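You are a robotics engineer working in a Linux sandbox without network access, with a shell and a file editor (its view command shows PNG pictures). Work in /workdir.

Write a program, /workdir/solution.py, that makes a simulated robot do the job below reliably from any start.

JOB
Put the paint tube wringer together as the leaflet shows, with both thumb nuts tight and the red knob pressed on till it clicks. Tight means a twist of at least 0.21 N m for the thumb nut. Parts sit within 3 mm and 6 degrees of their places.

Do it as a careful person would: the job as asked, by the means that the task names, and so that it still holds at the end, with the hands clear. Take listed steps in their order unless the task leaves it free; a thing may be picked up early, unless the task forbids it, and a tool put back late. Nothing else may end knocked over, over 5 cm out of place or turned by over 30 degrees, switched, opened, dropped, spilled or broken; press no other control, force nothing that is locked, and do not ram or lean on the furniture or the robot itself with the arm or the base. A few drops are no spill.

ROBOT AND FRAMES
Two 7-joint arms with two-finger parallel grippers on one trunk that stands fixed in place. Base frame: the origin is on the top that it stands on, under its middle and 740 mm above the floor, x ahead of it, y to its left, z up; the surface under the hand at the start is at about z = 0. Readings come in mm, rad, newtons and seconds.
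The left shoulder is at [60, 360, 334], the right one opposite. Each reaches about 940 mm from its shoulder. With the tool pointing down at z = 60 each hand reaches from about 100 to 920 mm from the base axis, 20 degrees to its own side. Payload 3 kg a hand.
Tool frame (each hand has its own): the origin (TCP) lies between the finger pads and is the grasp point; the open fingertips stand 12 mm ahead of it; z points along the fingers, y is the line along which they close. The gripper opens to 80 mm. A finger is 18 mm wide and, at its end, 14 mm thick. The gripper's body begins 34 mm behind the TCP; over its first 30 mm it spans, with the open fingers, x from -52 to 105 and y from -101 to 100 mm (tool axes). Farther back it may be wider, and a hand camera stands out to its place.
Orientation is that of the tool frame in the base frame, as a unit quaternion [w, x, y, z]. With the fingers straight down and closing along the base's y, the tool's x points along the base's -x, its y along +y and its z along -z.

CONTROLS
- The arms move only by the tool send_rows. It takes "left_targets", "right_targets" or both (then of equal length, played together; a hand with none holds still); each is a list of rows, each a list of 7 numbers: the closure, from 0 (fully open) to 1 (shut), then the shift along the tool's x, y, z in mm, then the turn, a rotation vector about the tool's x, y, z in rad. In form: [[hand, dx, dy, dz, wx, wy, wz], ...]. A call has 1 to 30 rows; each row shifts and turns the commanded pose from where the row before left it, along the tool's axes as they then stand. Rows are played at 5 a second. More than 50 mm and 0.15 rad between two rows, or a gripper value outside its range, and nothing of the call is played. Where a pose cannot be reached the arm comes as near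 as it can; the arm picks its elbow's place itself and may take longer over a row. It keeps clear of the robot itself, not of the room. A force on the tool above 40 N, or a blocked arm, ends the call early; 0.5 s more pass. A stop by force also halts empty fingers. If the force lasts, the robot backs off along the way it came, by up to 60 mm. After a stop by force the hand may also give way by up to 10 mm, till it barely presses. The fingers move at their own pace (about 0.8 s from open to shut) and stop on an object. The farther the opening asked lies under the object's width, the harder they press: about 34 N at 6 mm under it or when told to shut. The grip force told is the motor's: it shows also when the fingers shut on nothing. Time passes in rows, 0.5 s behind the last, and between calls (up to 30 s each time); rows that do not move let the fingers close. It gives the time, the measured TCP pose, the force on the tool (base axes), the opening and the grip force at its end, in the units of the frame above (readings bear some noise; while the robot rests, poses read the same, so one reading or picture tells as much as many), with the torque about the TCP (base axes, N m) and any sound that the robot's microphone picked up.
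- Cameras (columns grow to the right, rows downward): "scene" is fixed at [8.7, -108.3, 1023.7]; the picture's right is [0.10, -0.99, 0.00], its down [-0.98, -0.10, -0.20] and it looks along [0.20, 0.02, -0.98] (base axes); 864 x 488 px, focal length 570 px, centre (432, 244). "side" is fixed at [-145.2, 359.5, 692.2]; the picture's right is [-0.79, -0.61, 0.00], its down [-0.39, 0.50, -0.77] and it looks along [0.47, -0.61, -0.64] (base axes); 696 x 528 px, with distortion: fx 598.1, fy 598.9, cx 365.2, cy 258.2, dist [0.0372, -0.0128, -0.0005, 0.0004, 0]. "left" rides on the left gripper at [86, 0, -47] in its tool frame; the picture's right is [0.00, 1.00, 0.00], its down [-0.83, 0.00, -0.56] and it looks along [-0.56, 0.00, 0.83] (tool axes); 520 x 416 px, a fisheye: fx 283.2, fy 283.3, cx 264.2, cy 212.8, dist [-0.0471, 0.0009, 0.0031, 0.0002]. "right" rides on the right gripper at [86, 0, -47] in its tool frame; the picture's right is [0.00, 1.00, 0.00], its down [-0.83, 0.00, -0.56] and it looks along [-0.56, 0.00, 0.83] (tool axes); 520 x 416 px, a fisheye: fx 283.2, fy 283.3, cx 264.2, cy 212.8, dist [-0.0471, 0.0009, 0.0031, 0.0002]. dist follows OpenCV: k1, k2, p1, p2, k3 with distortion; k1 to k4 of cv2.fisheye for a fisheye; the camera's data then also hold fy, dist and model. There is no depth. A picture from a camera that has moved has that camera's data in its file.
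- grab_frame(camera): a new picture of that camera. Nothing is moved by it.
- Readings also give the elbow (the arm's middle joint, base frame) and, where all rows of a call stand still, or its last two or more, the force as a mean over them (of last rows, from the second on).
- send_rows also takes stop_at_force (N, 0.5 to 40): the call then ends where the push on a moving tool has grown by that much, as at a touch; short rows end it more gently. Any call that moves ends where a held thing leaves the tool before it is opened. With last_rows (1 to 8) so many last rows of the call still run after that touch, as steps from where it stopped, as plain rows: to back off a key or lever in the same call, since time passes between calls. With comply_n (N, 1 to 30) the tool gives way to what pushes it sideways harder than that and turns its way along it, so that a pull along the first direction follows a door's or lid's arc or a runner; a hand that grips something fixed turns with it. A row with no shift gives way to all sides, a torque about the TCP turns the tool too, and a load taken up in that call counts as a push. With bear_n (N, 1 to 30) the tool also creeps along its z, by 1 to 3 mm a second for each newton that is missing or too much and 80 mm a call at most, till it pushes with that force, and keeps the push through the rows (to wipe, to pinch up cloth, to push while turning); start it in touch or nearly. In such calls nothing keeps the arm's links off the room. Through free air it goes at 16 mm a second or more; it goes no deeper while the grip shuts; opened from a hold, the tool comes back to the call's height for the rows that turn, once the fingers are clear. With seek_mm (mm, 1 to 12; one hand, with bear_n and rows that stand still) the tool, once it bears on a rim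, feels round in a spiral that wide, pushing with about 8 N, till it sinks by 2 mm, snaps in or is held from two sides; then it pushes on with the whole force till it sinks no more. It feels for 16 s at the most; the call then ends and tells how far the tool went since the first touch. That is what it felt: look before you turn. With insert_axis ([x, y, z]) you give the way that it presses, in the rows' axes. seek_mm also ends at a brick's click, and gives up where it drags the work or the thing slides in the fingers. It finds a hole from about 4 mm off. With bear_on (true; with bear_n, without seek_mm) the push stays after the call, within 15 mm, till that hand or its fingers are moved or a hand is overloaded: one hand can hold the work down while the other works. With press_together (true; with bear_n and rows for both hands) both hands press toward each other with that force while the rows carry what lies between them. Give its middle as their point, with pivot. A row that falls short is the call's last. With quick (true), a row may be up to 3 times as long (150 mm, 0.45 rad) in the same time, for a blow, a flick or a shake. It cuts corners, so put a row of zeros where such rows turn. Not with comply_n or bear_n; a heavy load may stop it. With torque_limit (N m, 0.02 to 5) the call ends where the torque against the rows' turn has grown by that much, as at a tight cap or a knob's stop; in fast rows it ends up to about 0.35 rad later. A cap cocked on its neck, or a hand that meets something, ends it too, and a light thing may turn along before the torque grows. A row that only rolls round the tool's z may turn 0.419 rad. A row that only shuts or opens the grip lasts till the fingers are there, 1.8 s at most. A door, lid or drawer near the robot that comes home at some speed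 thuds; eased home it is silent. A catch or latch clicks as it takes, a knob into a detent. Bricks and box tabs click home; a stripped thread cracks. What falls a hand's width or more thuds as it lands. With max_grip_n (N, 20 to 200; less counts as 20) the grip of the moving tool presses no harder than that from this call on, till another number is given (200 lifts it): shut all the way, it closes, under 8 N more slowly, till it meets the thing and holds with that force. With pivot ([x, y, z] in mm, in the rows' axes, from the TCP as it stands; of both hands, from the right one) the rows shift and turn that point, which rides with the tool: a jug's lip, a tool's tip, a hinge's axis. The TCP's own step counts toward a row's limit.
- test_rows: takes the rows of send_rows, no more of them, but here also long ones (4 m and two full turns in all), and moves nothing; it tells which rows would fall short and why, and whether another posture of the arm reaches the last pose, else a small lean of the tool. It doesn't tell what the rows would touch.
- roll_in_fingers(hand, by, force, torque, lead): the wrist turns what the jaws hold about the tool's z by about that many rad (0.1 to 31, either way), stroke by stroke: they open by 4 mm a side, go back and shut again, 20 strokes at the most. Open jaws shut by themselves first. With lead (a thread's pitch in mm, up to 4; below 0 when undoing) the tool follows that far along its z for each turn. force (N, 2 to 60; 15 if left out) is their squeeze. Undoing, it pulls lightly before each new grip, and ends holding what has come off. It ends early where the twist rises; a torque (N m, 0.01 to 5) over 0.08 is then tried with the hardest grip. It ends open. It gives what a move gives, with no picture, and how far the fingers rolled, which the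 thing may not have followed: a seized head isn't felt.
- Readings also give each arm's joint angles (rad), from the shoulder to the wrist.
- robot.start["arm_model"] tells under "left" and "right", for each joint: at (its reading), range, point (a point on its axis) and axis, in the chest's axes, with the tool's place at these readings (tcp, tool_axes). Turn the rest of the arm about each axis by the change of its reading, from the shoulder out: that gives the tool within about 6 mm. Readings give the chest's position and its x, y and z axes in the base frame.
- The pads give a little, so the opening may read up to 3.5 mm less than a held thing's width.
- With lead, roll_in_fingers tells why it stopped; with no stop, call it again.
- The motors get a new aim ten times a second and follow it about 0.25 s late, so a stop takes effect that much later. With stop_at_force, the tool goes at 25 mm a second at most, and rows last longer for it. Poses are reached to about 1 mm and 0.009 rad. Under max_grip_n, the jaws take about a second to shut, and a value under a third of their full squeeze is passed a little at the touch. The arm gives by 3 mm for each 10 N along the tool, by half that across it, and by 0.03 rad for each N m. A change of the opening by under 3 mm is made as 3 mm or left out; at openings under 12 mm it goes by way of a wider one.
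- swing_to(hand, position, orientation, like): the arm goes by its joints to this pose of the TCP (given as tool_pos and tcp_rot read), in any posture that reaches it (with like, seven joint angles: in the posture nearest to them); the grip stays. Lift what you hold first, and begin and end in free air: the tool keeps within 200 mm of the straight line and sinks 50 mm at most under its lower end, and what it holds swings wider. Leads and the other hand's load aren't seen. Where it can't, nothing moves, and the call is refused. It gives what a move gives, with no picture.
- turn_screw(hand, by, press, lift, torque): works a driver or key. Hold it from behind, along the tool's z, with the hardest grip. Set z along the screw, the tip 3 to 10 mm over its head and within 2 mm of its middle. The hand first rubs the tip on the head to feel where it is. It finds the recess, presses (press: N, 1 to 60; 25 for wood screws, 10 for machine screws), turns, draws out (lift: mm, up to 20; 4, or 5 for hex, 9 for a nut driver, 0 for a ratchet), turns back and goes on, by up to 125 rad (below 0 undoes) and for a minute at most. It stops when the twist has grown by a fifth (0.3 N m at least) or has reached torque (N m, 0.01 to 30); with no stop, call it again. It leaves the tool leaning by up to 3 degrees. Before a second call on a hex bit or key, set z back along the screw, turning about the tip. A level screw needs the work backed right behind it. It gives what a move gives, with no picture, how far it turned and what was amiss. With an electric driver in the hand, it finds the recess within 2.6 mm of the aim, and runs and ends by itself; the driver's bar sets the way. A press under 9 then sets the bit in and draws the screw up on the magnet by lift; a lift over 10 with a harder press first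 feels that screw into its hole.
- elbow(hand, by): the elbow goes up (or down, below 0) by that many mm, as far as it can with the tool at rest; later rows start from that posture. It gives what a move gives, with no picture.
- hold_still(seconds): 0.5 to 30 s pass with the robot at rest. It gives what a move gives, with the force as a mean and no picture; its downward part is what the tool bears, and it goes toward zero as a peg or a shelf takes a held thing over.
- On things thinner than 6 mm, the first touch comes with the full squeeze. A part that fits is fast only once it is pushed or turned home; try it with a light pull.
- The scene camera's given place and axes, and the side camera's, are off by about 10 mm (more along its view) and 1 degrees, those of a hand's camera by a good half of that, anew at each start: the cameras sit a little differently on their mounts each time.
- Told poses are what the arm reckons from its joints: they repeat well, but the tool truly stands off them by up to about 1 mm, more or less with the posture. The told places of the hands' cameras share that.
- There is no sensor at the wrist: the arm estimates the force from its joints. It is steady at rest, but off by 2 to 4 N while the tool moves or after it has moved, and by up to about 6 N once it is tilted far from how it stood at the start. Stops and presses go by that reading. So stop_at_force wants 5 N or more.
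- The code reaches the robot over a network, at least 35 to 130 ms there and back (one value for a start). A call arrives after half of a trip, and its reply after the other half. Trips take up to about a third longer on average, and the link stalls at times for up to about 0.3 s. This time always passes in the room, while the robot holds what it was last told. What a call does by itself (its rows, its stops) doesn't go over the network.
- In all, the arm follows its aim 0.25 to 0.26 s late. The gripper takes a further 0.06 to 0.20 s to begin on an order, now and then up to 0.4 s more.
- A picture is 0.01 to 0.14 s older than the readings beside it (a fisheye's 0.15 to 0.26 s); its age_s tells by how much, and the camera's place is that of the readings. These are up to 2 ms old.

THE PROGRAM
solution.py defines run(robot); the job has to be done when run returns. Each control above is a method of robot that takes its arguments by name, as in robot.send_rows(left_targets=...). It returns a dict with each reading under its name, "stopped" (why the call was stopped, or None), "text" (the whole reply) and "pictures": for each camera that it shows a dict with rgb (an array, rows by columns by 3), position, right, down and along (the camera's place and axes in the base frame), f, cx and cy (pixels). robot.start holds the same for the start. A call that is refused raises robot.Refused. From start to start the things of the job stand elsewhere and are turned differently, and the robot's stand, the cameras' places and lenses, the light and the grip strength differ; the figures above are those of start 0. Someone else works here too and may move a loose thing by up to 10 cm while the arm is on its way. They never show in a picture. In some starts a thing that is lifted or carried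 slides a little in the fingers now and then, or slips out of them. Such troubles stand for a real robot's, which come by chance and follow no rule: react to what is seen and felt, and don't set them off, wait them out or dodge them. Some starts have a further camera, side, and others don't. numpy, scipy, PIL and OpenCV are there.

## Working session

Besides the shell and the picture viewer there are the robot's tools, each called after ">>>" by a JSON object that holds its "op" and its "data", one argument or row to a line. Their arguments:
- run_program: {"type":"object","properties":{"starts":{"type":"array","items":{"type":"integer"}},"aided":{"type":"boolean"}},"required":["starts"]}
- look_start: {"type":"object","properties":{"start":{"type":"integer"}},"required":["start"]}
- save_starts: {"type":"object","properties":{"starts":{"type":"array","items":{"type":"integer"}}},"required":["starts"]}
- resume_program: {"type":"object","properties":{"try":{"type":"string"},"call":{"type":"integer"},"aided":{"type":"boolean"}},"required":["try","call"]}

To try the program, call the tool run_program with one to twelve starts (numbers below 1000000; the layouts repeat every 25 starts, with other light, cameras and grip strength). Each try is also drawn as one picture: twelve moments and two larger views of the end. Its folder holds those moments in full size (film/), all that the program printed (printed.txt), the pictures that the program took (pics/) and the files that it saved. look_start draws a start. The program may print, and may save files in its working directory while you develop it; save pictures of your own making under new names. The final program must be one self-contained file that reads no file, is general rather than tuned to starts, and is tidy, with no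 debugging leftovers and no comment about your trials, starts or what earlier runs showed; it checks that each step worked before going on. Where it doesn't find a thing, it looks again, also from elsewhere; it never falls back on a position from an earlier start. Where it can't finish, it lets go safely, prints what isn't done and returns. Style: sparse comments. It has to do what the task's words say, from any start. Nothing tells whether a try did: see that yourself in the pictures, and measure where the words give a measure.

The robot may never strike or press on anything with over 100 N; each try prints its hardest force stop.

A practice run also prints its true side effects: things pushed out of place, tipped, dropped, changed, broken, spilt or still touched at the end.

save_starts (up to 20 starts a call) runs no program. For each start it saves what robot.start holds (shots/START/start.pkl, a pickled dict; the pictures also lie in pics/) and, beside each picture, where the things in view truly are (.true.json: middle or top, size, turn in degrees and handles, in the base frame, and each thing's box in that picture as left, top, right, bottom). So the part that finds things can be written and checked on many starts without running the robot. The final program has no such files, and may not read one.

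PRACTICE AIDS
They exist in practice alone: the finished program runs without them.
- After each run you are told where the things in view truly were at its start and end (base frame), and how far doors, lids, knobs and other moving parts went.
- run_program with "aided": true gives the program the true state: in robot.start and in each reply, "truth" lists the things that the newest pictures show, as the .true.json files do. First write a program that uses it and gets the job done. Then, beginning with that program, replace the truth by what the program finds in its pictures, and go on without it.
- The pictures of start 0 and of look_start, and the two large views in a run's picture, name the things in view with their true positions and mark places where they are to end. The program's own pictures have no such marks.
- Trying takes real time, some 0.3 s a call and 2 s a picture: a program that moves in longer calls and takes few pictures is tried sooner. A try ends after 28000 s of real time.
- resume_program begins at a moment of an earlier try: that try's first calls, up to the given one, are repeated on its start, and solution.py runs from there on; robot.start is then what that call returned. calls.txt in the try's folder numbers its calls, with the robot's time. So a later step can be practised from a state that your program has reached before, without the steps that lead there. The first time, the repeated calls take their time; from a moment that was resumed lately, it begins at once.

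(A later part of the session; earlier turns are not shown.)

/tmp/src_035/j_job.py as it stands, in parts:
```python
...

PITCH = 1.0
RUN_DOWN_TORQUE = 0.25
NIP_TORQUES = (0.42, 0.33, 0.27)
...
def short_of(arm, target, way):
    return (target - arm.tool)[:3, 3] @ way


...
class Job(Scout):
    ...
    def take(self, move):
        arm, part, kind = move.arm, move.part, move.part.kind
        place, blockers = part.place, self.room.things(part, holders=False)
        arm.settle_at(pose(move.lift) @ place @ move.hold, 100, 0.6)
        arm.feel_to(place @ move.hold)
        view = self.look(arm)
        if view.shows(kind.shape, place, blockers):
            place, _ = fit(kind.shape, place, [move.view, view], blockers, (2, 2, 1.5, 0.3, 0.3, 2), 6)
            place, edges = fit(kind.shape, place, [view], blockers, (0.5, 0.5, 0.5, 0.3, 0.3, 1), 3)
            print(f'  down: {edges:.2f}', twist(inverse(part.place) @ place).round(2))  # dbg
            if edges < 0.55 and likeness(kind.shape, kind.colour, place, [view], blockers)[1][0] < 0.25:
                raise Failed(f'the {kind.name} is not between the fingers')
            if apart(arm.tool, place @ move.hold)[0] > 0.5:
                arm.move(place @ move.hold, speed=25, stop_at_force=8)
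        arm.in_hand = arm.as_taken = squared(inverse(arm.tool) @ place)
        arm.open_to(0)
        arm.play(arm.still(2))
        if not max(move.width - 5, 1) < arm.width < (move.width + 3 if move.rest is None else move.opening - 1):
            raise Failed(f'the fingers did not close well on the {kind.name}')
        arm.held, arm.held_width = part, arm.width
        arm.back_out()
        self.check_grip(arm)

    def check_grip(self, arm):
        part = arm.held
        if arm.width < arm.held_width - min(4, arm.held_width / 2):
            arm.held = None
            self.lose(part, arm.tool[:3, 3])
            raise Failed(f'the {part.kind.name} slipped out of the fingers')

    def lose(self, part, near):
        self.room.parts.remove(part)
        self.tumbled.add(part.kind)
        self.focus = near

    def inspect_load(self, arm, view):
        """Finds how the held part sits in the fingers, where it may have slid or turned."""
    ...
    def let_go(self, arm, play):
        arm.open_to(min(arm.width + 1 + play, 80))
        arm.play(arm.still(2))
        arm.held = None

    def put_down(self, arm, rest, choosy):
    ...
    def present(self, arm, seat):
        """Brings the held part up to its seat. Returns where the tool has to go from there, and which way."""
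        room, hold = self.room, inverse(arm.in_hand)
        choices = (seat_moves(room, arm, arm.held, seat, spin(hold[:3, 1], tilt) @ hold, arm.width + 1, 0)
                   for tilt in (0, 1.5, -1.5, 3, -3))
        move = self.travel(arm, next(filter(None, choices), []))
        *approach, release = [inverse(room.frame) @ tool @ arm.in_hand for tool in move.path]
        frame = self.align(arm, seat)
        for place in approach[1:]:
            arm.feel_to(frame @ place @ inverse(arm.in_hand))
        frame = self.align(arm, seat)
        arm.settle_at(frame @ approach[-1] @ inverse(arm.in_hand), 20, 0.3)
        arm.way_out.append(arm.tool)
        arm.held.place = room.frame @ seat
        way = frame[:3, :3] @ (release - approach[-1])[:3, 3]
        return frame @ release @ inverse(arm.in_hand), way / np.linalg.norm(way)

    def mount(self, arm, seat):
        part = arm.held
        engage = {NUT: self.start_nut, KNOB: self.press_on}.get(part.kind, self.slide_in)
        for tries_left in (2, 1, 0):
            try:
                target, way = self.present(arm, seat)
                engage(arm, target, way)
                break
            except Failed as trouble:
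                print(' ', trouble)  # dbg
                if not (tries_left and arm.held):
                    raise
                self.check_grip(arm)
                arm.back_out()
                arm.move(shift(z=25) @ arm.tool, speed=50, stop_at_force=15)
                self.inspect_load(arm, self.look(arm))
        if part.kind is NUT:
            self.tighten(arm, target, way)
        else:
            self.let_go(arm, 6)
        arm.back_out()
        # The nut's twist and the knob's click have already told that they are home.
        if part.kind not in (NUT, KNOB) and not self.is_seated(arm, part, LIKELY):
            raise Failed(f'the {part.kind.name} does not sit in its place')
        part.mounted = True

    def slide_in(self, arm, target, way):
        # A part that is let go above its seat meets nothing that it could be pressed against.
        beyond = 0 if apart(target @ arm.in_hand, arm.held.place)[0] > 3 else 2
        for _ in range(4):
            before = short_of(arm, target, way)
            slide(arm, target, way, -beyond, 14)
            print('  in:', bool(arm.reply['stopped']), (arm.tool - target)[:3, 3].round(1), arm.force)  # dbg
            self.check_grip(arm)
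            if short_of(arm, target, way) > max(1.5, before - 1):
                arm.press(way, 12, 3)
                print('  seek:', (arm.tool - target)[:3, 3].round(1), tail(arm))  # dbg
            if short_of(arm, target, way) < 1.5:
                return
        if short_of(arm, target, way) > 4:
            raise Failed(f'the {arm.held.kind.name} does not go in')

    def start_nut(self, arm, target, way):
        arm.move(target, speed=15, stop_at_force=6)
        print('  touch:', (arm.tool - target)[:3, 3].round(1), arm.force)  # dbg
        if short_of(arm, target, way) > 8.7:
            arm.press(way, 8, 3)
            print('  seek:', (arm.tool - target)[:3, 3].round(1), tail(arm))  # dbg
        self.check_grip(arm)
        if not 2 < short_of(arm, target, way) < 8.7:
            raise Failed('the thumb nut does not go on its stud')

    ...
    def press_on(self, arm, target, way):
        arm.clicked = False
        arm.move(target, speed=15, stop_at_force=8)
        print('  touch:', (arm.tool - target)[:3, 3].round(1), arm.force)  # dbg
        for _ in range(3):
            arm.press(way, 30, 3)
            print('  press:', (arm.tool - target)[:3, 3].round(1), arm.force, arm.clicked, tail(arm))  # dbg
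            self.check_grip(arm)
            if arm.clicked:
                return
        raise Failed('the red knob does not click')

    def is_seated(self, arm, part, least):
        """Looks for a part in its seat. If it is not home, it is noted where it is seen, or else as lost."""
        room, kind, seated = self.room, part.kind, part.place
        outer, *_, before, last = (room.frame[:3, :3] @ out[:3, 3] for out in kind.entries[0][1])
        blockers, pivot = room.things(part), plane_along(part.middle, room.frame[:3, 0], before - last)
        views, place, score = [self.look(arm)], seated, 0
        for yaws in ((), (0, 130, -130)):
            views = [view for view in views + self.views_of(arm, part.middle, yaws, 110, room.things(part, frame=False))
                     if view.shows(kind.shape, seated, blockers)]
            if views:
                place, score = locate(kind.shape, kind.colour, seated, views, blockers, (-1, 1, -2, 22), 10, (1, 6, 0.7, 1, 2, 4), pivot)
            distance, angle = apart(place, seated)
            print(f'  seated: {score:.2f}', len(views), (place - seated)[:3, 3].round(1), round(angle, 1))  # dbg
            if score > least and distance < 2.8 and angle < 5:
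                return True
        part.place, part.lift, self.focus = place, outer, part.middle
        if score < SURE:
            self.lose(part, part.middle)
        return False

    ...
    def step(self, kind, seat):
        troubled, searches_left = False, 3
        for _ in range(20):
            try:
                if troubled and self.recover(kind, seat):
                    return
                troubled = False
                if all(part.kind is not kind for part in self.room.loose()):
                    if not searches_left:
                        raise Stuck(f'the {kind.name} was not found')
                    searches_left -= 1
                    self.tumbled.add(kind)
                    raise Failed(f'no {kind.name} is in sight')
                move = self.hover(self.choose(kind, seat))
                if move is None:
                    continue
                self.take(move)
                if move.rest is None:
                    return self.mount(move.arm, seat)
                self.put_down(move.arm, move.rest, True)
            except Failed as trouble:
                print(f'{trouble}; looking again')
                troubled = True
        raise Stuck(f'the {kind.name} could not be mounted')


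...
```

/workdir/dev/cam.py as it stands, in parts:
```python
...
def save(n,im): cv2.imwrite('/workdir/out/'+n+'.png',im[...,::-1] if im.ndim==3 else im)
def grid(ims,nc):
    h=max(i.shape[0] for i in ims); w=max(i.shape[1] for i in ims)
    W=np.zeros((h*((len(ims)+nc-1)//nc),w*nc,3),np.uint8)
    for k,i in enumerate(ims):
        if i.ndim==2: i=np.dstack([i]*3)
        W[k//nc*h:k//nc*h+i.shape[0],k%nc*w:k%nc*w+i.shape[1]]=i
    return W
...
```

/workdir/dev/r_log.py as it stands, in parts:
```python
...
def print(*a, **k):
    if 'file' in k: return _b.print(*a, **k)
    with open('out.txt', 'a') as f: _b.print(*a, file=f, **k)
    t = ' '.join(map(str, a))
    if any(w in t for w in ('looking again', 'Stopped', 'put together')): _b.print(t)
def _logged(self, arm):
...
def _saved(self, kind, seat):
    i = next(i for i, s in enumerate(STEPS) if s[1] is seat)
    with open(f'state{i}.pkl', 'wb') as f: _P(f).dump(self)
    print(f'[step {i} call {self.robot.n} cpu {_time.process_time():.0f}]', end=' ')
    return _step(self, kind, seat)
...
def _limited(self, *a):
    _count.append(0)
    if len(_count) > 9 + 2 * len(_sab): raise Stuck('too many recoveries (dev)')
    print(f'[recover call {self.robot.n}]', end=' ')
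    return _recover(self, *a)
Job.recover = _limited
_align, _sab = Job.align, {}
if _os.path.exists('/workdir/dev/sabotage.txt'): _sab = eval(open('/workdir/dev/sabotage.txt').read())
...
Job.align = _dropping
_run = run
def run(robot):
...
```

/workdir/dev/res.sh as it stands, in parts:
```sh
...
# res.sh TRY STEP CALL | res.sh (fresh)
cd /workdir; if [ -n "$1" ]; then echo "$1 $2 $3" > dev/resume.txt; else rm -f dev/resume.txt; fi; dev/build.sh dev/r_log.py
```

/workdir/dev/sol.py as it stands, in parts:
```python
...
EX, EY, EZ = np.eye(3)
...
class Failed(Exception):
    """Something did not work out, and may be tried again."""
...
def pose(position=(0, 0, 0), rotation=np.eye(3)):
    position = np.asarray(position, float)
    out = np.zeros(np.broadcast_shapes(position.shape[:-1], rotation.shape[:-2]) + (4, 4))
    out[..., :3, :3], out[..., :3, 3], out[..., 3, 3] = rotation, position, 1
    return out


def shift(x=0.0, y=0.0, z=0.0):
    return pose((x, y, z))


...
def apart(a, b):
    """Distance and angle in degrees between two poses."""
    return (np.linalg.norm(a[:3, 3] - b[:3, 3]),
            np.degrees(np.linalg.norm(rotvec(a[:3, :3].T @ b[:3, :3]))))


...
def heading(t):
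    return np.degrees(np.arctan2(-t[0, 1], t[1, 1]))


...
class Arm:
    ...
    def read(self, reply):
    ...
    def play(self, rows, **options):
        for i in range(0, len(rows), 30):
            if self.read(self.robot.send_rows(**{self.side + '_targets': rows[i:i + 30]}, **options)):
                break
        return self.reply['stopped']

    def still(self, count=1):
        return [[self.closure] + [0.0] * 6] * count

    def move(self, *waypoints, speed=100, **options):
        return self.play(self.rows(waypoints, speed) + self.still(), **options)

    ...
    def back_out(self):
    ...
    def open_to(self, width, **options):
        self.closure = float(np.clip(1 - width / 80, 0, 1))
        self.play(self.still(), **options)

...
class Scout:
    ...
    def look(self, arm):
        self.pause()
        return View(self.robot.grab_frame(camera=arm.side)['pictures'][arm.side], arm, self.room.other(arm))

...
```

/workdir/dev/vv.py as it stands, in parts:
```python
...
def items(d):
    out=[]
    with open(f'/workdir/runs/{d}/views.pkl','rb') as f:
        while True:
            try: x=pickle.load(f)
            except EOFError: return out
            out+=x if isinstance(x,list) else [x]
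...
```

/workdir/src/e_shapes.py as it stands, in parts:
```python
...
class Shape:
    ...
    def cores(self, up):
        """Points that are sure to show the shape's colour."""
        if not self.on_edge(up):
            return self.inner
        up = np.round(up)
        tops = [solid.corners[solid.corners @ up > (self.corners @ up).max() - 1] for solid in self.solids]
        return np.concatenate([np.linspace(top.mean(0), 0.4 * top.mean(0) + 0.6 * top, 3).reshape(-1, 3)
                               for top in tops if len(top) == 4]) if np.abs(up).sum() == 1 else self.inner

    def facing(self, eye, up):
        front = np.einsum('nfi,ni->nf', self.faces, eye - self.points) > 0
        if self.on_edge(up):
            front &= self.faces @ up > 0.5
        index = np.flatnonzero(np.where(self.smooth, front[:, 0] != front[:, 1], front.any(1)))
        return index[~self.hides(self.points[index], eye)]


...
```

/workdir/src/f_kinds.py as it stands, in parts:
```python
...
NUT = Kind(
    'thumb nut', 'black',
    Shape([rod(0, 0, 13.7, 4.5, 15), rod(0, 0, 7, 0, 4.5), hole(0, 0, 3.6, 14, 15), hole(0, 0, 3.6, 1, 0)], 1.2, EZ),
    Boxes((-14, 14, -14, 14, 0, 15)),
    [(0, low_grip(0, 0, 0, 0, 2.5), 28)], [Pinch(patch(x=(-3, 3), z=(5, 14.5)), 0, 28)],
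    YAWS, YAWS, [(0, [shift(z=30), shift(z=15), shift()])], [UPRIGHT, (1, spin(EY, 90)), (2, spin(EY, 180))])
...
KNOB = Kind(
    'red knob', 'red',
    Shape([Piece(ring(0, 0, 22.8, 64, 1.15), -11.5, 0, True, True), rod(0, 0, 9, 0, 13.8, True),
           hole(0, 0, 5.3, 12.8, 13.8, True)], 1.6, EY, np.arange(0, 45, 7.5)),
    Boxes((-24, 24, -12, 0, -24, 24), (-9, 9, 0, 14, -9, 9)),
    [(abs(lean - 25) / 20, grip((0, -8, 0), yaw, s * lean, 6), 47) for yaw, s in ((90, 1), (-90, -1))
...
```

```bash
cd /workdir; cat > /tmp/ed.py <<'E'
def sub(p,a,b):
    p='/workdir/'+p; s=open(p).read(); assert s.count(a)==1,(p,s.count(a),a); open(p,'w').write(s.replace(a,b))
def between(p,a,b,new):
    p='/workdir/'+p; s=open(p).read(); i=s.index(a); j=s.index(b,i); open(p,'w').write(s[:i]+new+s[j:])
E
python3 - <<'E'
import sys; sys.path.insert(0,'/tmp')
from ed import *
between('src/e_shapes.py',"        up = np.round(up)\n","    def facing(",'''        up = np.sign(up) * (np.abs(up) == np.abs(up).max())
        tops = [solid.corners[solid.corners @ up > (self.corners @ up).max() - 1] for solid in self.solids]
        return np.concatenate([top.mean(0) + share * (top - top.mean(0)) for top in tops if len(top) for share in (0.2, 0.6)])

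''')
p='src/j_job.py'
sub(p,'''        arm.held, arm.held_width = part, arm.width
        arm.back_out()
        self.check_grip(arm)
''','''        arm.held, arm.held_width = part, arm.width

    def lift(self, arm):
        part, way_out = arm.held, list(arm.way_out)
        arm.back_out()
        self.check_grip(arm)
        if arm.reply['stopped']:
            self.let_go(arm, 6)
            arm.way_out = way_out
            self.lose(part, part.middle)
            raise Failed(f'the {part.kind.name} does not come free')
''')
between(p,"    def mount(self, arm, seat):","        if part.kind is NUT:\n            self.tighten",'''    def engage(self, arm, seat):
        """Gets the held part into its seat, or a nut on to its stud. Returns the tool's pose at the seat, and the way."""
        part = arm.held
        to_go = (self.room.frame @ seat - part.place)[:3, 3]
        if part.kind is NUT and np.linalg.norm(to_go[:2]) < 3 and abs(to_go[2]) < THREAD:
            return pose(to_go * EZ) @ arm.tool, -EZ
        self.lift(arm)
        push = {NUT: self.start_nut, KNOB: self.press_on}.get(part.kind, self.slide_in)
        for tries_left in (2, 1, 0):
            try:
                target, way = self.present(arm, seat)
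                push(arm, target, way)
                return target, way
            except Failed as trouble:
                if not (tries_left and arm.held):
                    raise
                print(f'{trouble}; trying again')
                self.check_grip(arm)
                arm.back_out()
                arm.move(shift(z=25) @ arm.tool, speed=50, stop_at_force=15)
                self.inspect_load(arm, self.look(arm))

    def mount(self, arm, seat):
        part = arm.held
        target, way = self.engage(arm, seat)
        part.place = self.room.frame @ seat
''')
sub(p,"        arm.held.place = room.frame @ seat\n","")
sub(p,"                push(arm, target, way)\n","                push(arm, target, way)\n")
sub(p,"        beyond = 0 if apart(target @ arm.in_hand, arm.held.place)[0] > 3 else 2\n","        beyond = 0 if apart(target @ arm.in_hand, arm.held.place)[0] > 3 else 2\n")
sub(p,"PITCH = 1.0\n","PITCH, THREAD = 1.0, 8.7\n")
sub(p,"if short_of(arm, target, way) > 8.7:","if short_of(arm, target, way) > THREAD:")
sub(p,"if not 2 < short_of(arm, target, way) < 8.7:","if not 2 < short_of(arm, target, way) < THREAD:")
sub(p,'''            self.check_grip(arm)
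            if arm.clicked:
                return
''','''            if arm.clicked:
                return
            self.check_grip(arm)
''')
sub(p,'''        views, place, score = [self.look(arm)], seated, 0
''','''        views, place, score, part.lift = [self.look(arm)], seated, 0, outer
''')
sub(p,"        part.place, part.lift, self.focus = place, outer, part.middle\n","        part.place, self.focus = place, part.middle\n")
sub(p,'''                self.put_down(move.arm, move.rest, True)
''','''                self.lift(move.arm)
                self.put_down(move.arm, move.rest, True)
''')
# keep the held part's place at the seat while it is pushed in
sub(p,'''        self.lift(arm)
        push =''','''        self.lift(arm)
        part.place = self.room.frame @ seat
        push =''')
between('dev/r_log.py',"_align, _sab = Job.align, {}","_run = run",'''_align, _swing, _sab, _now, _rng = Job.align, Arm.swing, {}, [0], np.random.default_rng()
if _os.path.exists('/workdir/dev/sabotage.txt'): _sab = eval(open('/workdir/dev/sabotage.txt').read())
def _drop(arm):
    arm.open_to(min(80, arm.width + 14)); arm.play(arm.still(4)); arm.open_to(0); arm.play(arm.still(3)); print('[dropped on purpose at', arm.tool[:3, 3].round(), ']', end=' ')
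def _dropping(self, arm, seat):
    i = _now[0]
    if _sab.get(i):
        x = _sab[i].pop(0)
        if x != 'swing': arm.move(shift(*x) @ arm.tool, speed=50, stop_at_force=8)
        if x != 'swing' or _rng.random() < .3: _drop(arm)
    return _align(self, arm, seat)
def _swinging(self, q, target=None):
    i = _now[0]
    if self.held and _sab.get(i) and _sab[i][0] == 'swing' and _rng.random() < (.8 if target is not None else .3):
        _sab[i].pop(0); _swing(self, self.q + _rng.random() * (q - self.q)); _drop(self)
        raise Failed('dropped')
    return _swing(self, q, target)
Job.align, Arm.swing = _dropping, _swinging
''')
sub('dev/r_log.py',"    with open(f'state{i}.pkl', 'wb')","    _now[0] = i\n    with open(f'state{i}.pkl', 'wb')")
sub('dev/r_log.py',"if any(w in t for w in ('looking again', 'Stopped', 'put together')): _b.print(t)","if any(w in t for w in ('looking again', 'trying again', 'Stopped', 'put together')) and not (_sab and ('dropped' in t or 'slipped' in t)): _b.print(t[:90])")
sub('dev/r_log.py',"9 + 2 * len(_sab)","9 + 3 * len(_sab)")
E
sed -n '/def engage/,/def slide_in/p' src/j_job.py; echo "{i:['swing'] for i in range(9)}" > dev/sabotage.txt; dev/res.sh
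```

```text
    def engage(self, arm, seat):
        """Gets the held part into its seat, or a nut on to its stud. Returns the tool's pose at the seat, and the way."""
        part = arm.held
        to_go = (self.room.frame @ seat - part.place)[:3, 3]
        if part.kind is NUT and np.linalg.norm(to_go[:2]) < 3 and abs(to_go[2]) < THREAD:
            return pose(to_go * EZ) @ arm.tool, -EZ
        self.lift(arm)
        part.place = self.room.frame @ seat
        push = {NUT: self.start_nut, KNOB: self.press_on}.get(part.kind, self.slide_in)
        for tries_left in (2, 1, 0):
            try:
                target, way = self.present(arm, seat)
                push(arm, target, way)
                return target, way
            except Failed as trouble:
                if not (tries_left and arm.held):
                    raise
                print(f'{trouble}; trying again')
                self.check_grip(arm)
                arm.back_out()
                arm.move(shift(z=25) @ arm.tool, speed=50, stop_at_force=15)
                self.inspect_load(arm, self.look(arm))

    def mount(self, arm, seat):
        part = arm.held
        target, way = self.engage(arm, seat)
        part.place = self.room.frame @ seat
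        if part.kind is NUT:
            self.tighten(arm, target, way)
        else:
            self.let_go(arm, 6)
        arm.back_out()
        # The nut's twist and the knob's click have already told that they are home.
        if part.kind not in (NUT, KNOB) and not self.is_seated(arm, part, LIKELY):
            raise Failed(f'the {part.kind.name} does not sit in its place')
        part.mounted = True

    def slide_in(self, arm, target, way):
```

>>> {"op": "run_program", "data": {
  "starts": [2,14,17,12],
  "aided": true
}}

```text
start 2: the program ran to its end; ended at 1469 s after 804 calls; force stops 0; side effects: none; picture: runs/036_start2/film.png
truly, at the start (base frame, mm): long axle roller middle [147.0, -140.0, 24.0], turned -4.0 degrees; short axle roller middle [92.0, -127.0, 24.0], turned -4.0 degrees; brass pressure block middle [300.0, -120.0, 9.0], turned -53.0 degrees; brass pressure block middle [300.0, -489.0, 9.0], turned -82.0 degrees; bridge plate middle [375.0, -446.0, 4.0], turned -103.0 degrees; tube guide middle [377.0, -605.0, 8.0], turned -170.0 degrees; thumb nut middle [370.0, -285.0, 8.0], turned -160.0 degrees; thumb nut middle [257.0, -341.0, 8.0], turned -86.0 degrees; red hand knob middle [342.0, -42.0, 29.0], turned 91.0 degrees; wringer leaflet middle [546.0, -292.0, 133.0], turned -85.0 degrees; wheel chock middle [342.0, -29.0, 12.0], turned -89.0 degrees
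truly, at the end (base frame, mm): long axle roller middle [311.0, -260.0, 44.0], turned 0.0 degrees; short axle roller middle [425.0, -175.0, 12.0], turned -2.0 degrees; brass pressure block middle [300.0, -120.0, 9.0], turned -53.0 degrees; brass pressure block middle [300.0, -489.0, 9.0], turned -82.0 degrees; bridge plate middle [375.0, -446.0, 4.0], turned -103.0 degrees; tube guide middle [377.0, -605.0, 8.0], turned -170.0 degrees; thumb nut middle [224.0, 4.0, 8.0], turned 155.0 degrees; thumb nut middle [275.0, -570.0, 8.0], turned -147.0 degrees; red hand knob middle [342.0, -42.0, 29.0], turned 91.0 degrees; pink mold half middle [306.0, 508.0, 13.0], turned -87.0 degrees; pressure plate middle [399.0, 455.0, 5.0], turned -92.0 degrees
no hand can get at the short roller; looking again
no hand can get at the short roller; looking again
no hand can get at the short roller; looking again
no short roller is in sight; looking again
no short roller is in sight; looking again
no hand can get at the short roller; looking again
no hand can get at the short roller; looking again
no hand can get at the short roller; looking again
no hand can get at the short roller; looking again
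no short roller is in sight; looking again
Stopped, since the short roller was not found. Not done: short roller, brass block, brass

start 14: the program ran to its end; ended at 2107 s after 1185 calls; force stops 1, the hardest at 40 N; side effects: none; picture: runs/036_start14/film.png
truly, at the start (base frame, mm): long axle roller middle [231.0, -30.0, 24.0], turned -3.0 degrees; short axle roller middle [176.0, -17.0, 24.0], turned -3.0 degrees; brass pressure block middle [386.0, -154.0, 9.0], turned 172.0 degrees; brass pressure block middle [210.0, -393.0, 9.0], turned -121.0 degrees; bridge plate middle [394.0, -438.0, 4.0], turned -89.0 degrees; tube guide middle [191.0, -232.0, 8.0], turned -49.0 degrees; thumb nut middle [303.0, -506.0, 8.0], turned 160.0 degrees; thumb nut middle [309.0, -584.0, 8.0], turned 51.0 degrees; red hand knob middle [415.0, -44.0, 29.0], turned 60.0 degrees; wringer leaflet middle [587.0, -339.0, 133.0], turned -84.0 degrees; wheel chock middle [421.0, -33.0, 12.0], turned -120.0 degrees
truly, at the end (base frame, mm): long axle roller middle [310.0, -259.0, 44.0], turned 0.0 degrees; short axle roller middle [310.0, -251.0, 68.0], turned -180.0 degrees; brass pressure block middle [577.0, 0.0, 9.0], turned -120.0 degrees; brass pressure block middle [310.0, -205.0, 81.0], turned -90.0 degrees; bridge plate middle [394.0, -438.0, 4.0], turned -89.0 degrees; tube guide middle [169.0, -152.0, 8.0], turned -39.0 degrees; thumb nut middle [303.0, -506.0, 8.0], turned 160.0 degrees; thumb nut middle [309.0, -584.0, 8.0], turned 51.0 degrees; red hand knob middle [415.0, -44.0, 29.0], turned 60.0 degrees; pink mold half middle [306.0, 508.0, 13.0], turned -87.0 degrees; blue mold half middle [216.0, 508.0, 10.0], turned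 -87.0 degrees; pressure plate middle [399.0, 455.0, 5.0], turned -92.0 degrees; wooden wedge middle [255.0, 428.0, 8.0], turned -87.0 degrees
the tube guide is not between the fingers; looking again
the long roller does not go in; trying again
the brass block may not lie as it was put down; looking again
the brass block may not lie as it was put down; looking again
the brass block may not lie as it was put down; looking again
the brass block may not lie as it was put down; looking again
the brass block may not lie as it was put down; looking again
something lies under the brass block; looking again
something lies under the brass block; looking again
the brass block may not lie as it was put down; looking again
the brass block may not lie as it was put down; looking again
the brass block is not between the fingers; looking again
Stopped, since the brass block could not be mounted. Not done: brass block, bridge plate,

start 17: the program ran to its end; ended at 1364 s after 739 calls; force stops 0; side effects: none; picture: runs/036_start17/film.png
truly, at the start (base frame, mm): long axle roller middle [206.0, -178.0, 24.0], turned -29.0 degrees; short axle roller middle [161.0, -143.0, 24.0], turned -29.0 degrees; brass pressure block middle [266.0, -592.0, 9.0], turned -161.0 degrees; brass pressure block middle [228.0, -268.0, 9.0], turned 7.0 degrees; bridge plate middle [386.0, -579.0, 4.0], turned -95.0 degrees; tube guide middle [396.0, -432.0, 8.0], turned -122.0 degrees; thumb nut middle [169.0, -596.0, 8.0], turned 57.0 degrees; thumb nut middle [171.0, -464.0, 8.0], turned -62.0 degrees; red hand knob middle [399.0, -220.0, 29.0], turned 128.0 degrees; wringer leaflet middle [581.0, -421.0, 133.0], turned -81.0 degrees; wheel chock middle [391.0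, -210.0, 12.0], turned -52.0 degrees
truly, at the end (base frame, mm): long axle roller middle [310.0, -359.0, 44.0], turned 0.0 degrees; short axle roller middle [310.0, -351.0, 68.0], turned 0.0 degrees; brass pressure block middle [310.0, -395.0, 81.0], turned 90.0 degrees; brass pressure block middle [310.0, -304.0, 81.0], turned -90.0 degrees; bridge plate middle [458.0, -509.0, 4.0], turned 113.0 degrees; tube guide middle [349.0, -618.0, 8.0], turned 180.0 degrees; thumb nut middle [162.0, -590.0, 8.0], turned 47.0 degrees; thumb nut middle [171.0, -464.0, 8.0], turned -62.0 degrees; red hand knob middle [399.0, -220.0, 29.0], turned 128.0 degrees; pink mold half middle [306.0, 408.0, 13.0], turned -87.0 degrees
the brass block may not lie as it was put down; looking again
no hand can get at the bridge plate; looking again
no hand can get at the bridge plate; looking again
no hand can get at the bridge plate; looking again
no hand can get at the bridge plate; looking again
no hand can get at the bridge plate; looking again
no hand can get at the bridge plate; looking again
no hand can get at the bridge plate; looking again
no hand can get at the bridge plate; looking again
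no hand can get at the bridge plate; looking again
no hand can get at the bridge plate; looking again
no hand can get at the bridge plate; looking again
no hand can get at the bridge plate; looking again
no hand can get at the bridge plate; looking again
no hand can get at the bridge plate; looking again
no hand can get at the bridge plate; looking again
no hand can get at the bridge plate; looking again
no hand can get at the bridge plate; looking again
no hand can get at the bridge plate; looking again
Stopped, since the bridge plate could not be mounted. Not done: bridge plate, thumb nut, t

start 12: the program ran to its end; ended at 1130 s after 612 calls; force stops 0; side effects: none; picture: runs/036_start12/film.png
truly, at the start (base frame, mm): long axle roller middle [271.0, -219.0, 24.0], turned -3.0 degrees; short axle roller middle [215.0, -207.0, 24.0], turned -3.0 degrees; brass pressure block middle [157.0, -613.0, 9.0], turned -60.0 degrees; brass pressure block middle [173.0, -290.0, 9.0], turned 152.0 degrees; bridge plate middle [333.0, -563.0, 4.0], turned -87.0 degrees; tube guide middle [405.0, -408.0, 8.0], turned -131.0 degrees; thumb nut middle [215.0, -648.0, 8.0], turned -25.0 degrees; thumb nut middle [252.0, -806.0, 8.0], turned 164.0 degrees; red hand knob middle [263.0, -111.0, 29.0], turned 82.0 degrees; wringer leaflet middle [577.0, -292.0, 133.0], turned -90.0 degrees
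truly, at the end (base frame, mm): long axle roller middle [310.0, -359.0, 44.0], turned 0.0 degrees; short axle roller middle [464.0, -158.0, 12.0], turned -156.0 degrees; brass pressure block middle [157.0, -613.0, 9.0], turned -60.0 degrees; brass pressure block middle [173.0, -290.0, 9.0], turned 152.0 degrees; bridge plate middle [333.0, -563.0, 4.0], turned -87.0 degrees; tube guide middle [405.0, -408.0, 8.0], turned -131.0 degrees; thumb nut middle [215.0, -648.0, 8.0], turned -25.0 degrees; thumb nut middle [252.0, -806.0, 8.0], turned 164.0 degrees; red hand knob middle [263.0, -111.0, 29.0], turned 82.0 degrees; mold board middle [310.0, 580.0, 45.0], turned -90.0 degrees; green funnel middle [390.0, 767.0, 27.0], turned -90.0 degrees; pink mold half middle [306.0, 408.0, 13.0], turned -87.0 degrees; long mold wall middle [236.0, 767.0, 24.0], turned -90.0 degrees
the long roller may not lie as it was put down; looking again
no short roller is in sight; looking again
no short roller is in sight; looking again
no short roller is in sight; looking again
Stopped, since the short roller was not found. Not done: short roller, brass block, brass
```

```bash
cd /workdir; grep -A14 "step 1" runs/036_start2/out.txt | cut -c1-200; echo; grep -A14 "step 1" runs/036_start12/out.txt | cut -c1-200; echo; grep -A12 "step 4" runs/036_start17/out.txt | cut -c1-200; echo; grep -A140 "step 3" runs/036_start14/out.txt | grep -v "above\|down:" | cut -c1-170
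```

```text
[step 1 call 183 cpu 108] #30 short roller right direct 6.2 at 330.1
  above: 0.75 [ 0.58 -0.8   0.04  0.   -0.   -0.02]
#31   down: 0.74 [-0.04 -0.25  1.39 -0.01  0.    0.  ]
[dropped on purpose at [ 322. -239.  137.] ] dropped; trying again
the short roller slipped out of the fingers; looking again
[recover call 210] #32   seated: 0.58 1 [ 0.1  0.4 -3.8] 10.8
#33 #34 #35   seated: 0.61 4 [-0.  -0.6 -6.6] 5.0
#36 #37 #38   gone: short roller 0.62
short roller [(0.69, 427.0, -174.0), (0.59, 424.0, -177.0), (0.51, 444.0, -219.0)]
#39 #40 #41   examined [0.46, 0.7]
#42 thumb nut right shift 16.1 at 470.0
  above: 0.68 [ 0.77 -0.23  0.03 -0.   -0.    0.  ]
#43   down: 0.43 [ 0.13 -0.01  0.83  0.    0.   -0.  ]
#44   in hand: 0.64/0.67  in hand: 0.64/0.66 [0.  0.9 0.4] [-0.5  0.9 -0. ]  put down [-0.3 -0.2  0.6] [ 275. -571.    0.]
#45   lies: 0.73 [ 0.58 -0.98 -0.01  0.    0.    0.  ]

[step 1 call 226 cpu 137] #36 short roller right direct 5.3 at 436.7
  above: 0.80 [ 1.97  0.32 -0.15 -0.   -0.    0.  ]
#37   down: 0.75 [-0.07 -0.4   1.21  0.01  0.    0.  ]
< thud @248> [dropped on purpose at [ 292. -181.  200.] ] dropped; trying again
the short roller slipped out of the fingers; looking again
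[recover call 251] #38 #39 #40 short roller [(0.82, 465.0, -155.0), (0.65, 494.0, -171.0), (0.58, 458.0, -157.0)]
#41 #42 #43   examined [0.5, 0.73]
#44 #45 #46 #47 #48 #49 short roller [(0.81, 466.0, -155.0), (0.54, 67.0, -430.0), (0.52, 391.0, -403.0)]
#50 #51 #52 #53 #54 #55 short roller [(0.83, 466.0, -155.0), (0.55, 80.0, -296.0), (0.53, 81.0, -434.0)]
#56 #57 #58   examined [0.55, 0.0]
no short roller is in sight; looking again
[recover call 344] #59 #60 #61 short roller [(0.81, 465.0, -155.0), (0.65, 494.0, -174.0), (0.52, 458.0, -157.0)]
#62 #63 #64   examined [0.5, 0.75]
#65 #66   [no way] False #67 #68 #69 #70 short roller [(0.8, 465.0, -156.0), (0.61, 495.0, -172.0), (0.53, 84.0, -421.0)]
#71 #72 #73 #74 #75 #76 short roller [(0.8, 465.0, -156.0), (0.58, 51.0, -278.0), (0.51, 390.0, -395.0)]

[step 4 call 466 cpu 170] #72 bridge plate right direct 6.7 at 785.2
  above: 0.98 [ 0.44  0.16  0.17 -0.    0.   -0.  ]
#73   down: 0.96 [-0.06 -0.23  0.21  0.   -0.    0.  ]
R < thud @492> [dropped on purpose at [ 459. -462.  198.] ] dropped; trying again
the bridge plate slipped out of the fingers; looking again
[recover call 495] #74 #75 #76 bridge plate [(0.91, 458.0, -509.0), (0.84, 458.0, -509.0), (0.5, 334.0, -405.0)]
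#77 #78 #79   examined [0.92, 0.33, 0.86]
#80 tube guide right shift 13.1 at 928.5
  above: 0.87 [-0.06 -0.02  0.07  0.    0.    0.  ]
#81   down: 0.87 [-0.16 -0.2   0.34  0.   -0.   -0.  ]
#82   in hand: 0.87/0.88 [-0.8  0.3 -0.6] [-0.1  0.  -0.1]  put down [-0.8  0.8  0.8] [ 350. -619.    0.]
#83   lies: 0.90 [ 1.97  0.77  0.11 -0.    0.   -0.01]
no hand can get at the bridge plate; looking again

[step 3 call 340 cpu 127] #54 brass block right shift 32.3 at 611.1
[dropped on purpose at [259. -78. 100.] ] dropped; looking again
[recover call 367] #56 #57 #58 brass block [(0.74, 278.0, -99.0), (0.69, 280.0, -109.0), (0.68, 280.0, -111.0)]
#59 #60 #61   examined [0.6, 0.62, 0.54, 0.59]
#62 brass block right shift 36.6 at 717.0
#64   in hand: 0.79/0.80 [ 0.1 -0.  -0.3] [ 0.4 -0.3  0.2]  put down [ 0.2 -0.1  1.5] [325. -98.   9.]
#65   lies: 0.79 [-0.07 -0.05  2.09  0.    0.    0.  ]
the brass block may not lie as it was put down; looking again
[recover call 430] #66 #67 #68 brass block [(0.72, 325.0, -99.0), (0.71, 325.0, -109.0), (0.7, 325.0, -108.0)]
#69 #70 #71   examined [0.55, 0.59, 0.52, 0.53]
#72 brass block right shift 36.1 at 825.8
#73 brass block right shift 36.2 at 851.2
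#75   in hand: 0.82/0.82 [ 0.2  0.2 -0.1] [ 0.2 -0.2  0.2]  put down [-0.2 -0.2  1.5] [325. -98.   9.]
#76   lies: 0.79 [-0.07 -0.39  1.82 -0.02  0.   -0.  ]
the brass block may not lie as it was put down; looking again
[recover call 500] #77 #78 #79 brass block [(0.72, 324.0, -99.0), (0.7, 325.0, -109.0), (0.7, 315.0, -109.0)]
#80 #81 #82   examined [0.56, 0.57, 0.52, 0.54]
#83 brass block right shift 36.3 at 958.9
#84 brass block right shift 36.0 at 988.4
#86   in hand: 0.82/0.80 [ 0.3  0.2 -0.2] [-0.5  0.2  0.3]  put down [-0.4  0.2  1.9] [325. -98.   9.]
#87   lies: 0.79 [-0.08 -0.92  2.12 -0.    0.   -0.  ]
the brass block may not lie as it was put down; looking again
[recover call 572] #88 #89 #90 brass block [(0.71, 324.0, -100.0), (0.71, 325.0, -108.0), (0.7, 324.0, -109.0)]
#91 #92 #93   examined [0.56, 0.57, 0.53, 0.53]
#94 brass block right shift 36.2 at 1102.0
the brass block slipped out of the fingers; looking again
[recover call 622] #96 #97 #98 brass block [(0.72, 323.0, -119.0), (0.71, 323.0, -111.0), (0.71, 323.0, -110.0)]
#99 #100 #101   examined [0.54, 0.57, 0.51, 0.5]
#102 brass block right shift 36.0 at 1199.5
#103 brass block right shift 36.2 at 1222.9
#105   in hand: 0.79/0.82 [ 0.2 -0.3 -0.4] [ 0.4 -0.5  0.3]  put down [-0.2  0.1  2.1] [325. -98.   9.]
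#106   lies: 0.82 [-0.07 -0.02  1.78  0.    0.    0.  ]
the brass block may not lie as it was put down; looking again
[recover call 693] #107 #108 #109 brass block [(0.71, 325.0, -99.0), (0.7, 325.0, -109.0), (0.68, 325.0, -108.0)]
#110 #111 #112   examined [0.56, 0.59, 0.51, 0.54]
#113 brass block right shift 36.4 at 1321.6
#114 brass block right shift 36.2 at 1344.6
#116   in hand: 0.81/0.83 [ 0.2  0.6 -0.5] [-0.5 -0.3  0.2]  put down [-0.   0.4  1.8] [325. -98.   9.]
#117   lies: 0.81 [-0.07 -0.41  1.67 -0.    0.    0.  ]
the brass block may not lie as it was put down; looking again
[recover call 763] #118 #119 #120 brass block [(0.72, 325.0, -109.0), (0.72, 325.0, -99.0), (0.72, 325.0, -108.0)]
#121 #122 #123   examined [0.54, 0.58, 0.52, 0.53]
#124 brass block right shift 36.0 at 1445.3
#125 brass block right shift 36.0 at 1468.3
#127   in hand: 0.77/0.79  in hand: 0.77/0.98 [-5.3  0.3  9.1] [  0.6 -51.4   0.1]  put down [-0.4 -1.7 13.6] [325. -98.   9.]
something lies under the brass block; looking again
[recover call 827] #128   in hand: 0.99/0.82 [-5.1  0.3  9. ] [ -0.2 -51.9   0.1]  put down [-0.1  0.3 -0.2] [350.  77.   0.]
#129   lies: 0.92 [-1.99 -0.41  0.04 -0.   -0.   -0.01]
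#130 #131 #132 brass block [(0.86, 352.0, 76.0), (0.82, 353.0, 76.0), (0.74, 360.0, 72.0)]
#133 #134 #135   examined [0.91, 0.7, 0.62, 0.69]
#136 brass block right direct 5.6 at 1569.7
the brass block slipped out of the fingers; looking again
[recover call 890] #138 #139 #140 brass block [(0.67, 360.0, 70.0), (0.67, 360.0, 70.0), (0.62, 353.0, 74.0)]
#141 #142 #143   examined [0.53, 0.55, 0.52, 0.53]
#144 brass block right shift 27.7 at 1665.2
#146   in hand: 0.79/0.88 [-0.4  0.6 -4.2] [ -0.4 -13.9   0.2]  put down [-0.5 -0.3  9.3] [350.  77.   0.]
something lies under the brass block; looking again
[recover call 955] #147 #148 #149 brass block [(0.68, 356.0, 77.0), (0.67, 366.0, 77.0), (0.66, 366.0, 77.0)]
#150 #151 #152   examined [0.55, 0.56, 0.54, 0.51]
#153 brass block right shift 27.1 at 1782.3
#155   in hand: 0.87/0.85 [0.8 0.4 0.7] [-0.8  1.1  0.9]  put down [ 0.4 -0.2  1.9] [575.   2.   0.]
#156   lies: 0.64 [-1.71  0.41  0.    0.   -0.    0.01]
the brass block may not lie as it was put down; looking again
[recover call 1024] #157 #158 #159 brass block [(0.66, 585.0, -2.0), (0.63, 584.0, -2.0), (0.62, 572.0, 3.0)]
#160 #161 #162   examined [0.55, 0.58, 0.53, 0.55]
#163 brass block right shift 27.6 at 1884.8
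R #165   in hand: 0.86/0.82 [-0.2 -0.2 -0.5] [-1.  -0.6  1. ]  put down [-0.  -0.  -1.5] [575.   2.   0.]
#166   lies: 0.64 [-3.63 -0.47 -0.02  0.    0.    0.08]
the brass block may not lie as it was put down; looking again
[recover call 1081] #167 #168 #169 brass block [(0.69, 584.0, -3.0), (0.63, 584.0, -3.0), (0.62, 574.0, 3.0)]
#170 #171 #172   examined [0.53, 0.56, 0.54, 0.51]
#173 brass block right shift 27.4 at 1992.0
#174 brass block right shift 28.2 at 2010.1
the brass block is not between the fingers; looking again
[recover call 1136] #176 #177 #178   gone: brass block 0.65
brass block [(0.66, 585.0, -3.0), (0.64, 585.0, -3.0), (0.62, 574.0, 3.0)]
#179 #180 #181   examined [0.51, 0.57, 0.52, 0.5]
#182 brass block right shift 26.8 at 2098.3
Stopped, since the brass block could not be mounted. Not done: brass block, bridge plate, thumb nut, thumb nut, tube guide, red knob
```

```bash
cd /workdir/dev; python3 - <<'E'
from vv import *
ims=[]
for d,I in (('036_start2',(36,39,40)),('036_start12',(38,41,42)),('036_start17',(74,77,78)),('036_start14',(59,60,61))):
    its=items(d)
    for i in I:
        im=(255*(its[i][0]['rgb']/255.)**.7).astype(np.uint8).copy(); cv2.putText(im,d[4:]+f' {i}',(5,20),0,.6,(255,255,0),2); ims.append(cv2.resize(im,None,fx=.85,fy=.85))
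    print(d,its[I[0]][4]['leaflet'][:2,3].round(),round(heading(its[I[0]][4]['leaflet'])))
cam.save('a',cam.grid(ims,3))
its=items('036_start14')
for i in (55,56,65,66,76,87,96,106,117,129,137,138,147,156,166): print(i,[(t['centre'],t['yaw'],t['tilt'],t['foot_top_z']) for t in its[i][2] if 'block' in t['name'] and t['centre'][2]<70])
E
```

```text
036_start2 [ 449. -299.] 5
036_start12 [ 479. -291.] 1
036_start17 [ 485. -435.] 9
036_start14 [ 491. -349.] 7
55 [([225.0, -110.0, 9.0], 178.0, 90, [0.0, 17.0])]
56 [([280.0, -109.0, 9.0], -172.0, 36, [-3.0, 22.0])]
65 [([325.0, -109.0, 9.0], -180.0, 36, [-3.0, 22.0])]
66 [([325.0, -109.0, 9.0], -180.0, 36, [-3.0, 22.0])]
76 [([325.0, -109.0, 9.0], -180.0, 36, [-3.0, 22.0])]
87 [([324.0, -109.0, 9.0], 180.0, 36, [-3.0, 22.0])]
96 [([323.0, -110.0, 9.0], -180.0, 36, [-3.0, 22.0])]
106 [([325.0, -109.0, 9.0], -180.0, 36, [-3.0, 22.0])]
117 [([325.0, -108.0, 9.0], -180.0, 36, [-3.0, 22.0])]
129 [([352.0, 76.0, 9.0], 60.0, 0, [0.0, 18.0])]
137 [([352.0, 76.0, 9.0], 60.0, 0, [0.0, 18.0])]
138 [([351.0, 74.0, 9.0], 58.0, 36, [-3.0, 22.0])]
147 [([363.0, 76.0, 9.0], 90.0, 36, [-3.0, 22.0])]
156 [([577.0, 1.0, 9.0], 61.0, 36, [-3.0, 22.0])]
166 [([577.0, 0.0, 9.0], -120.0, 36, [-3.0, 22.0])]
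```

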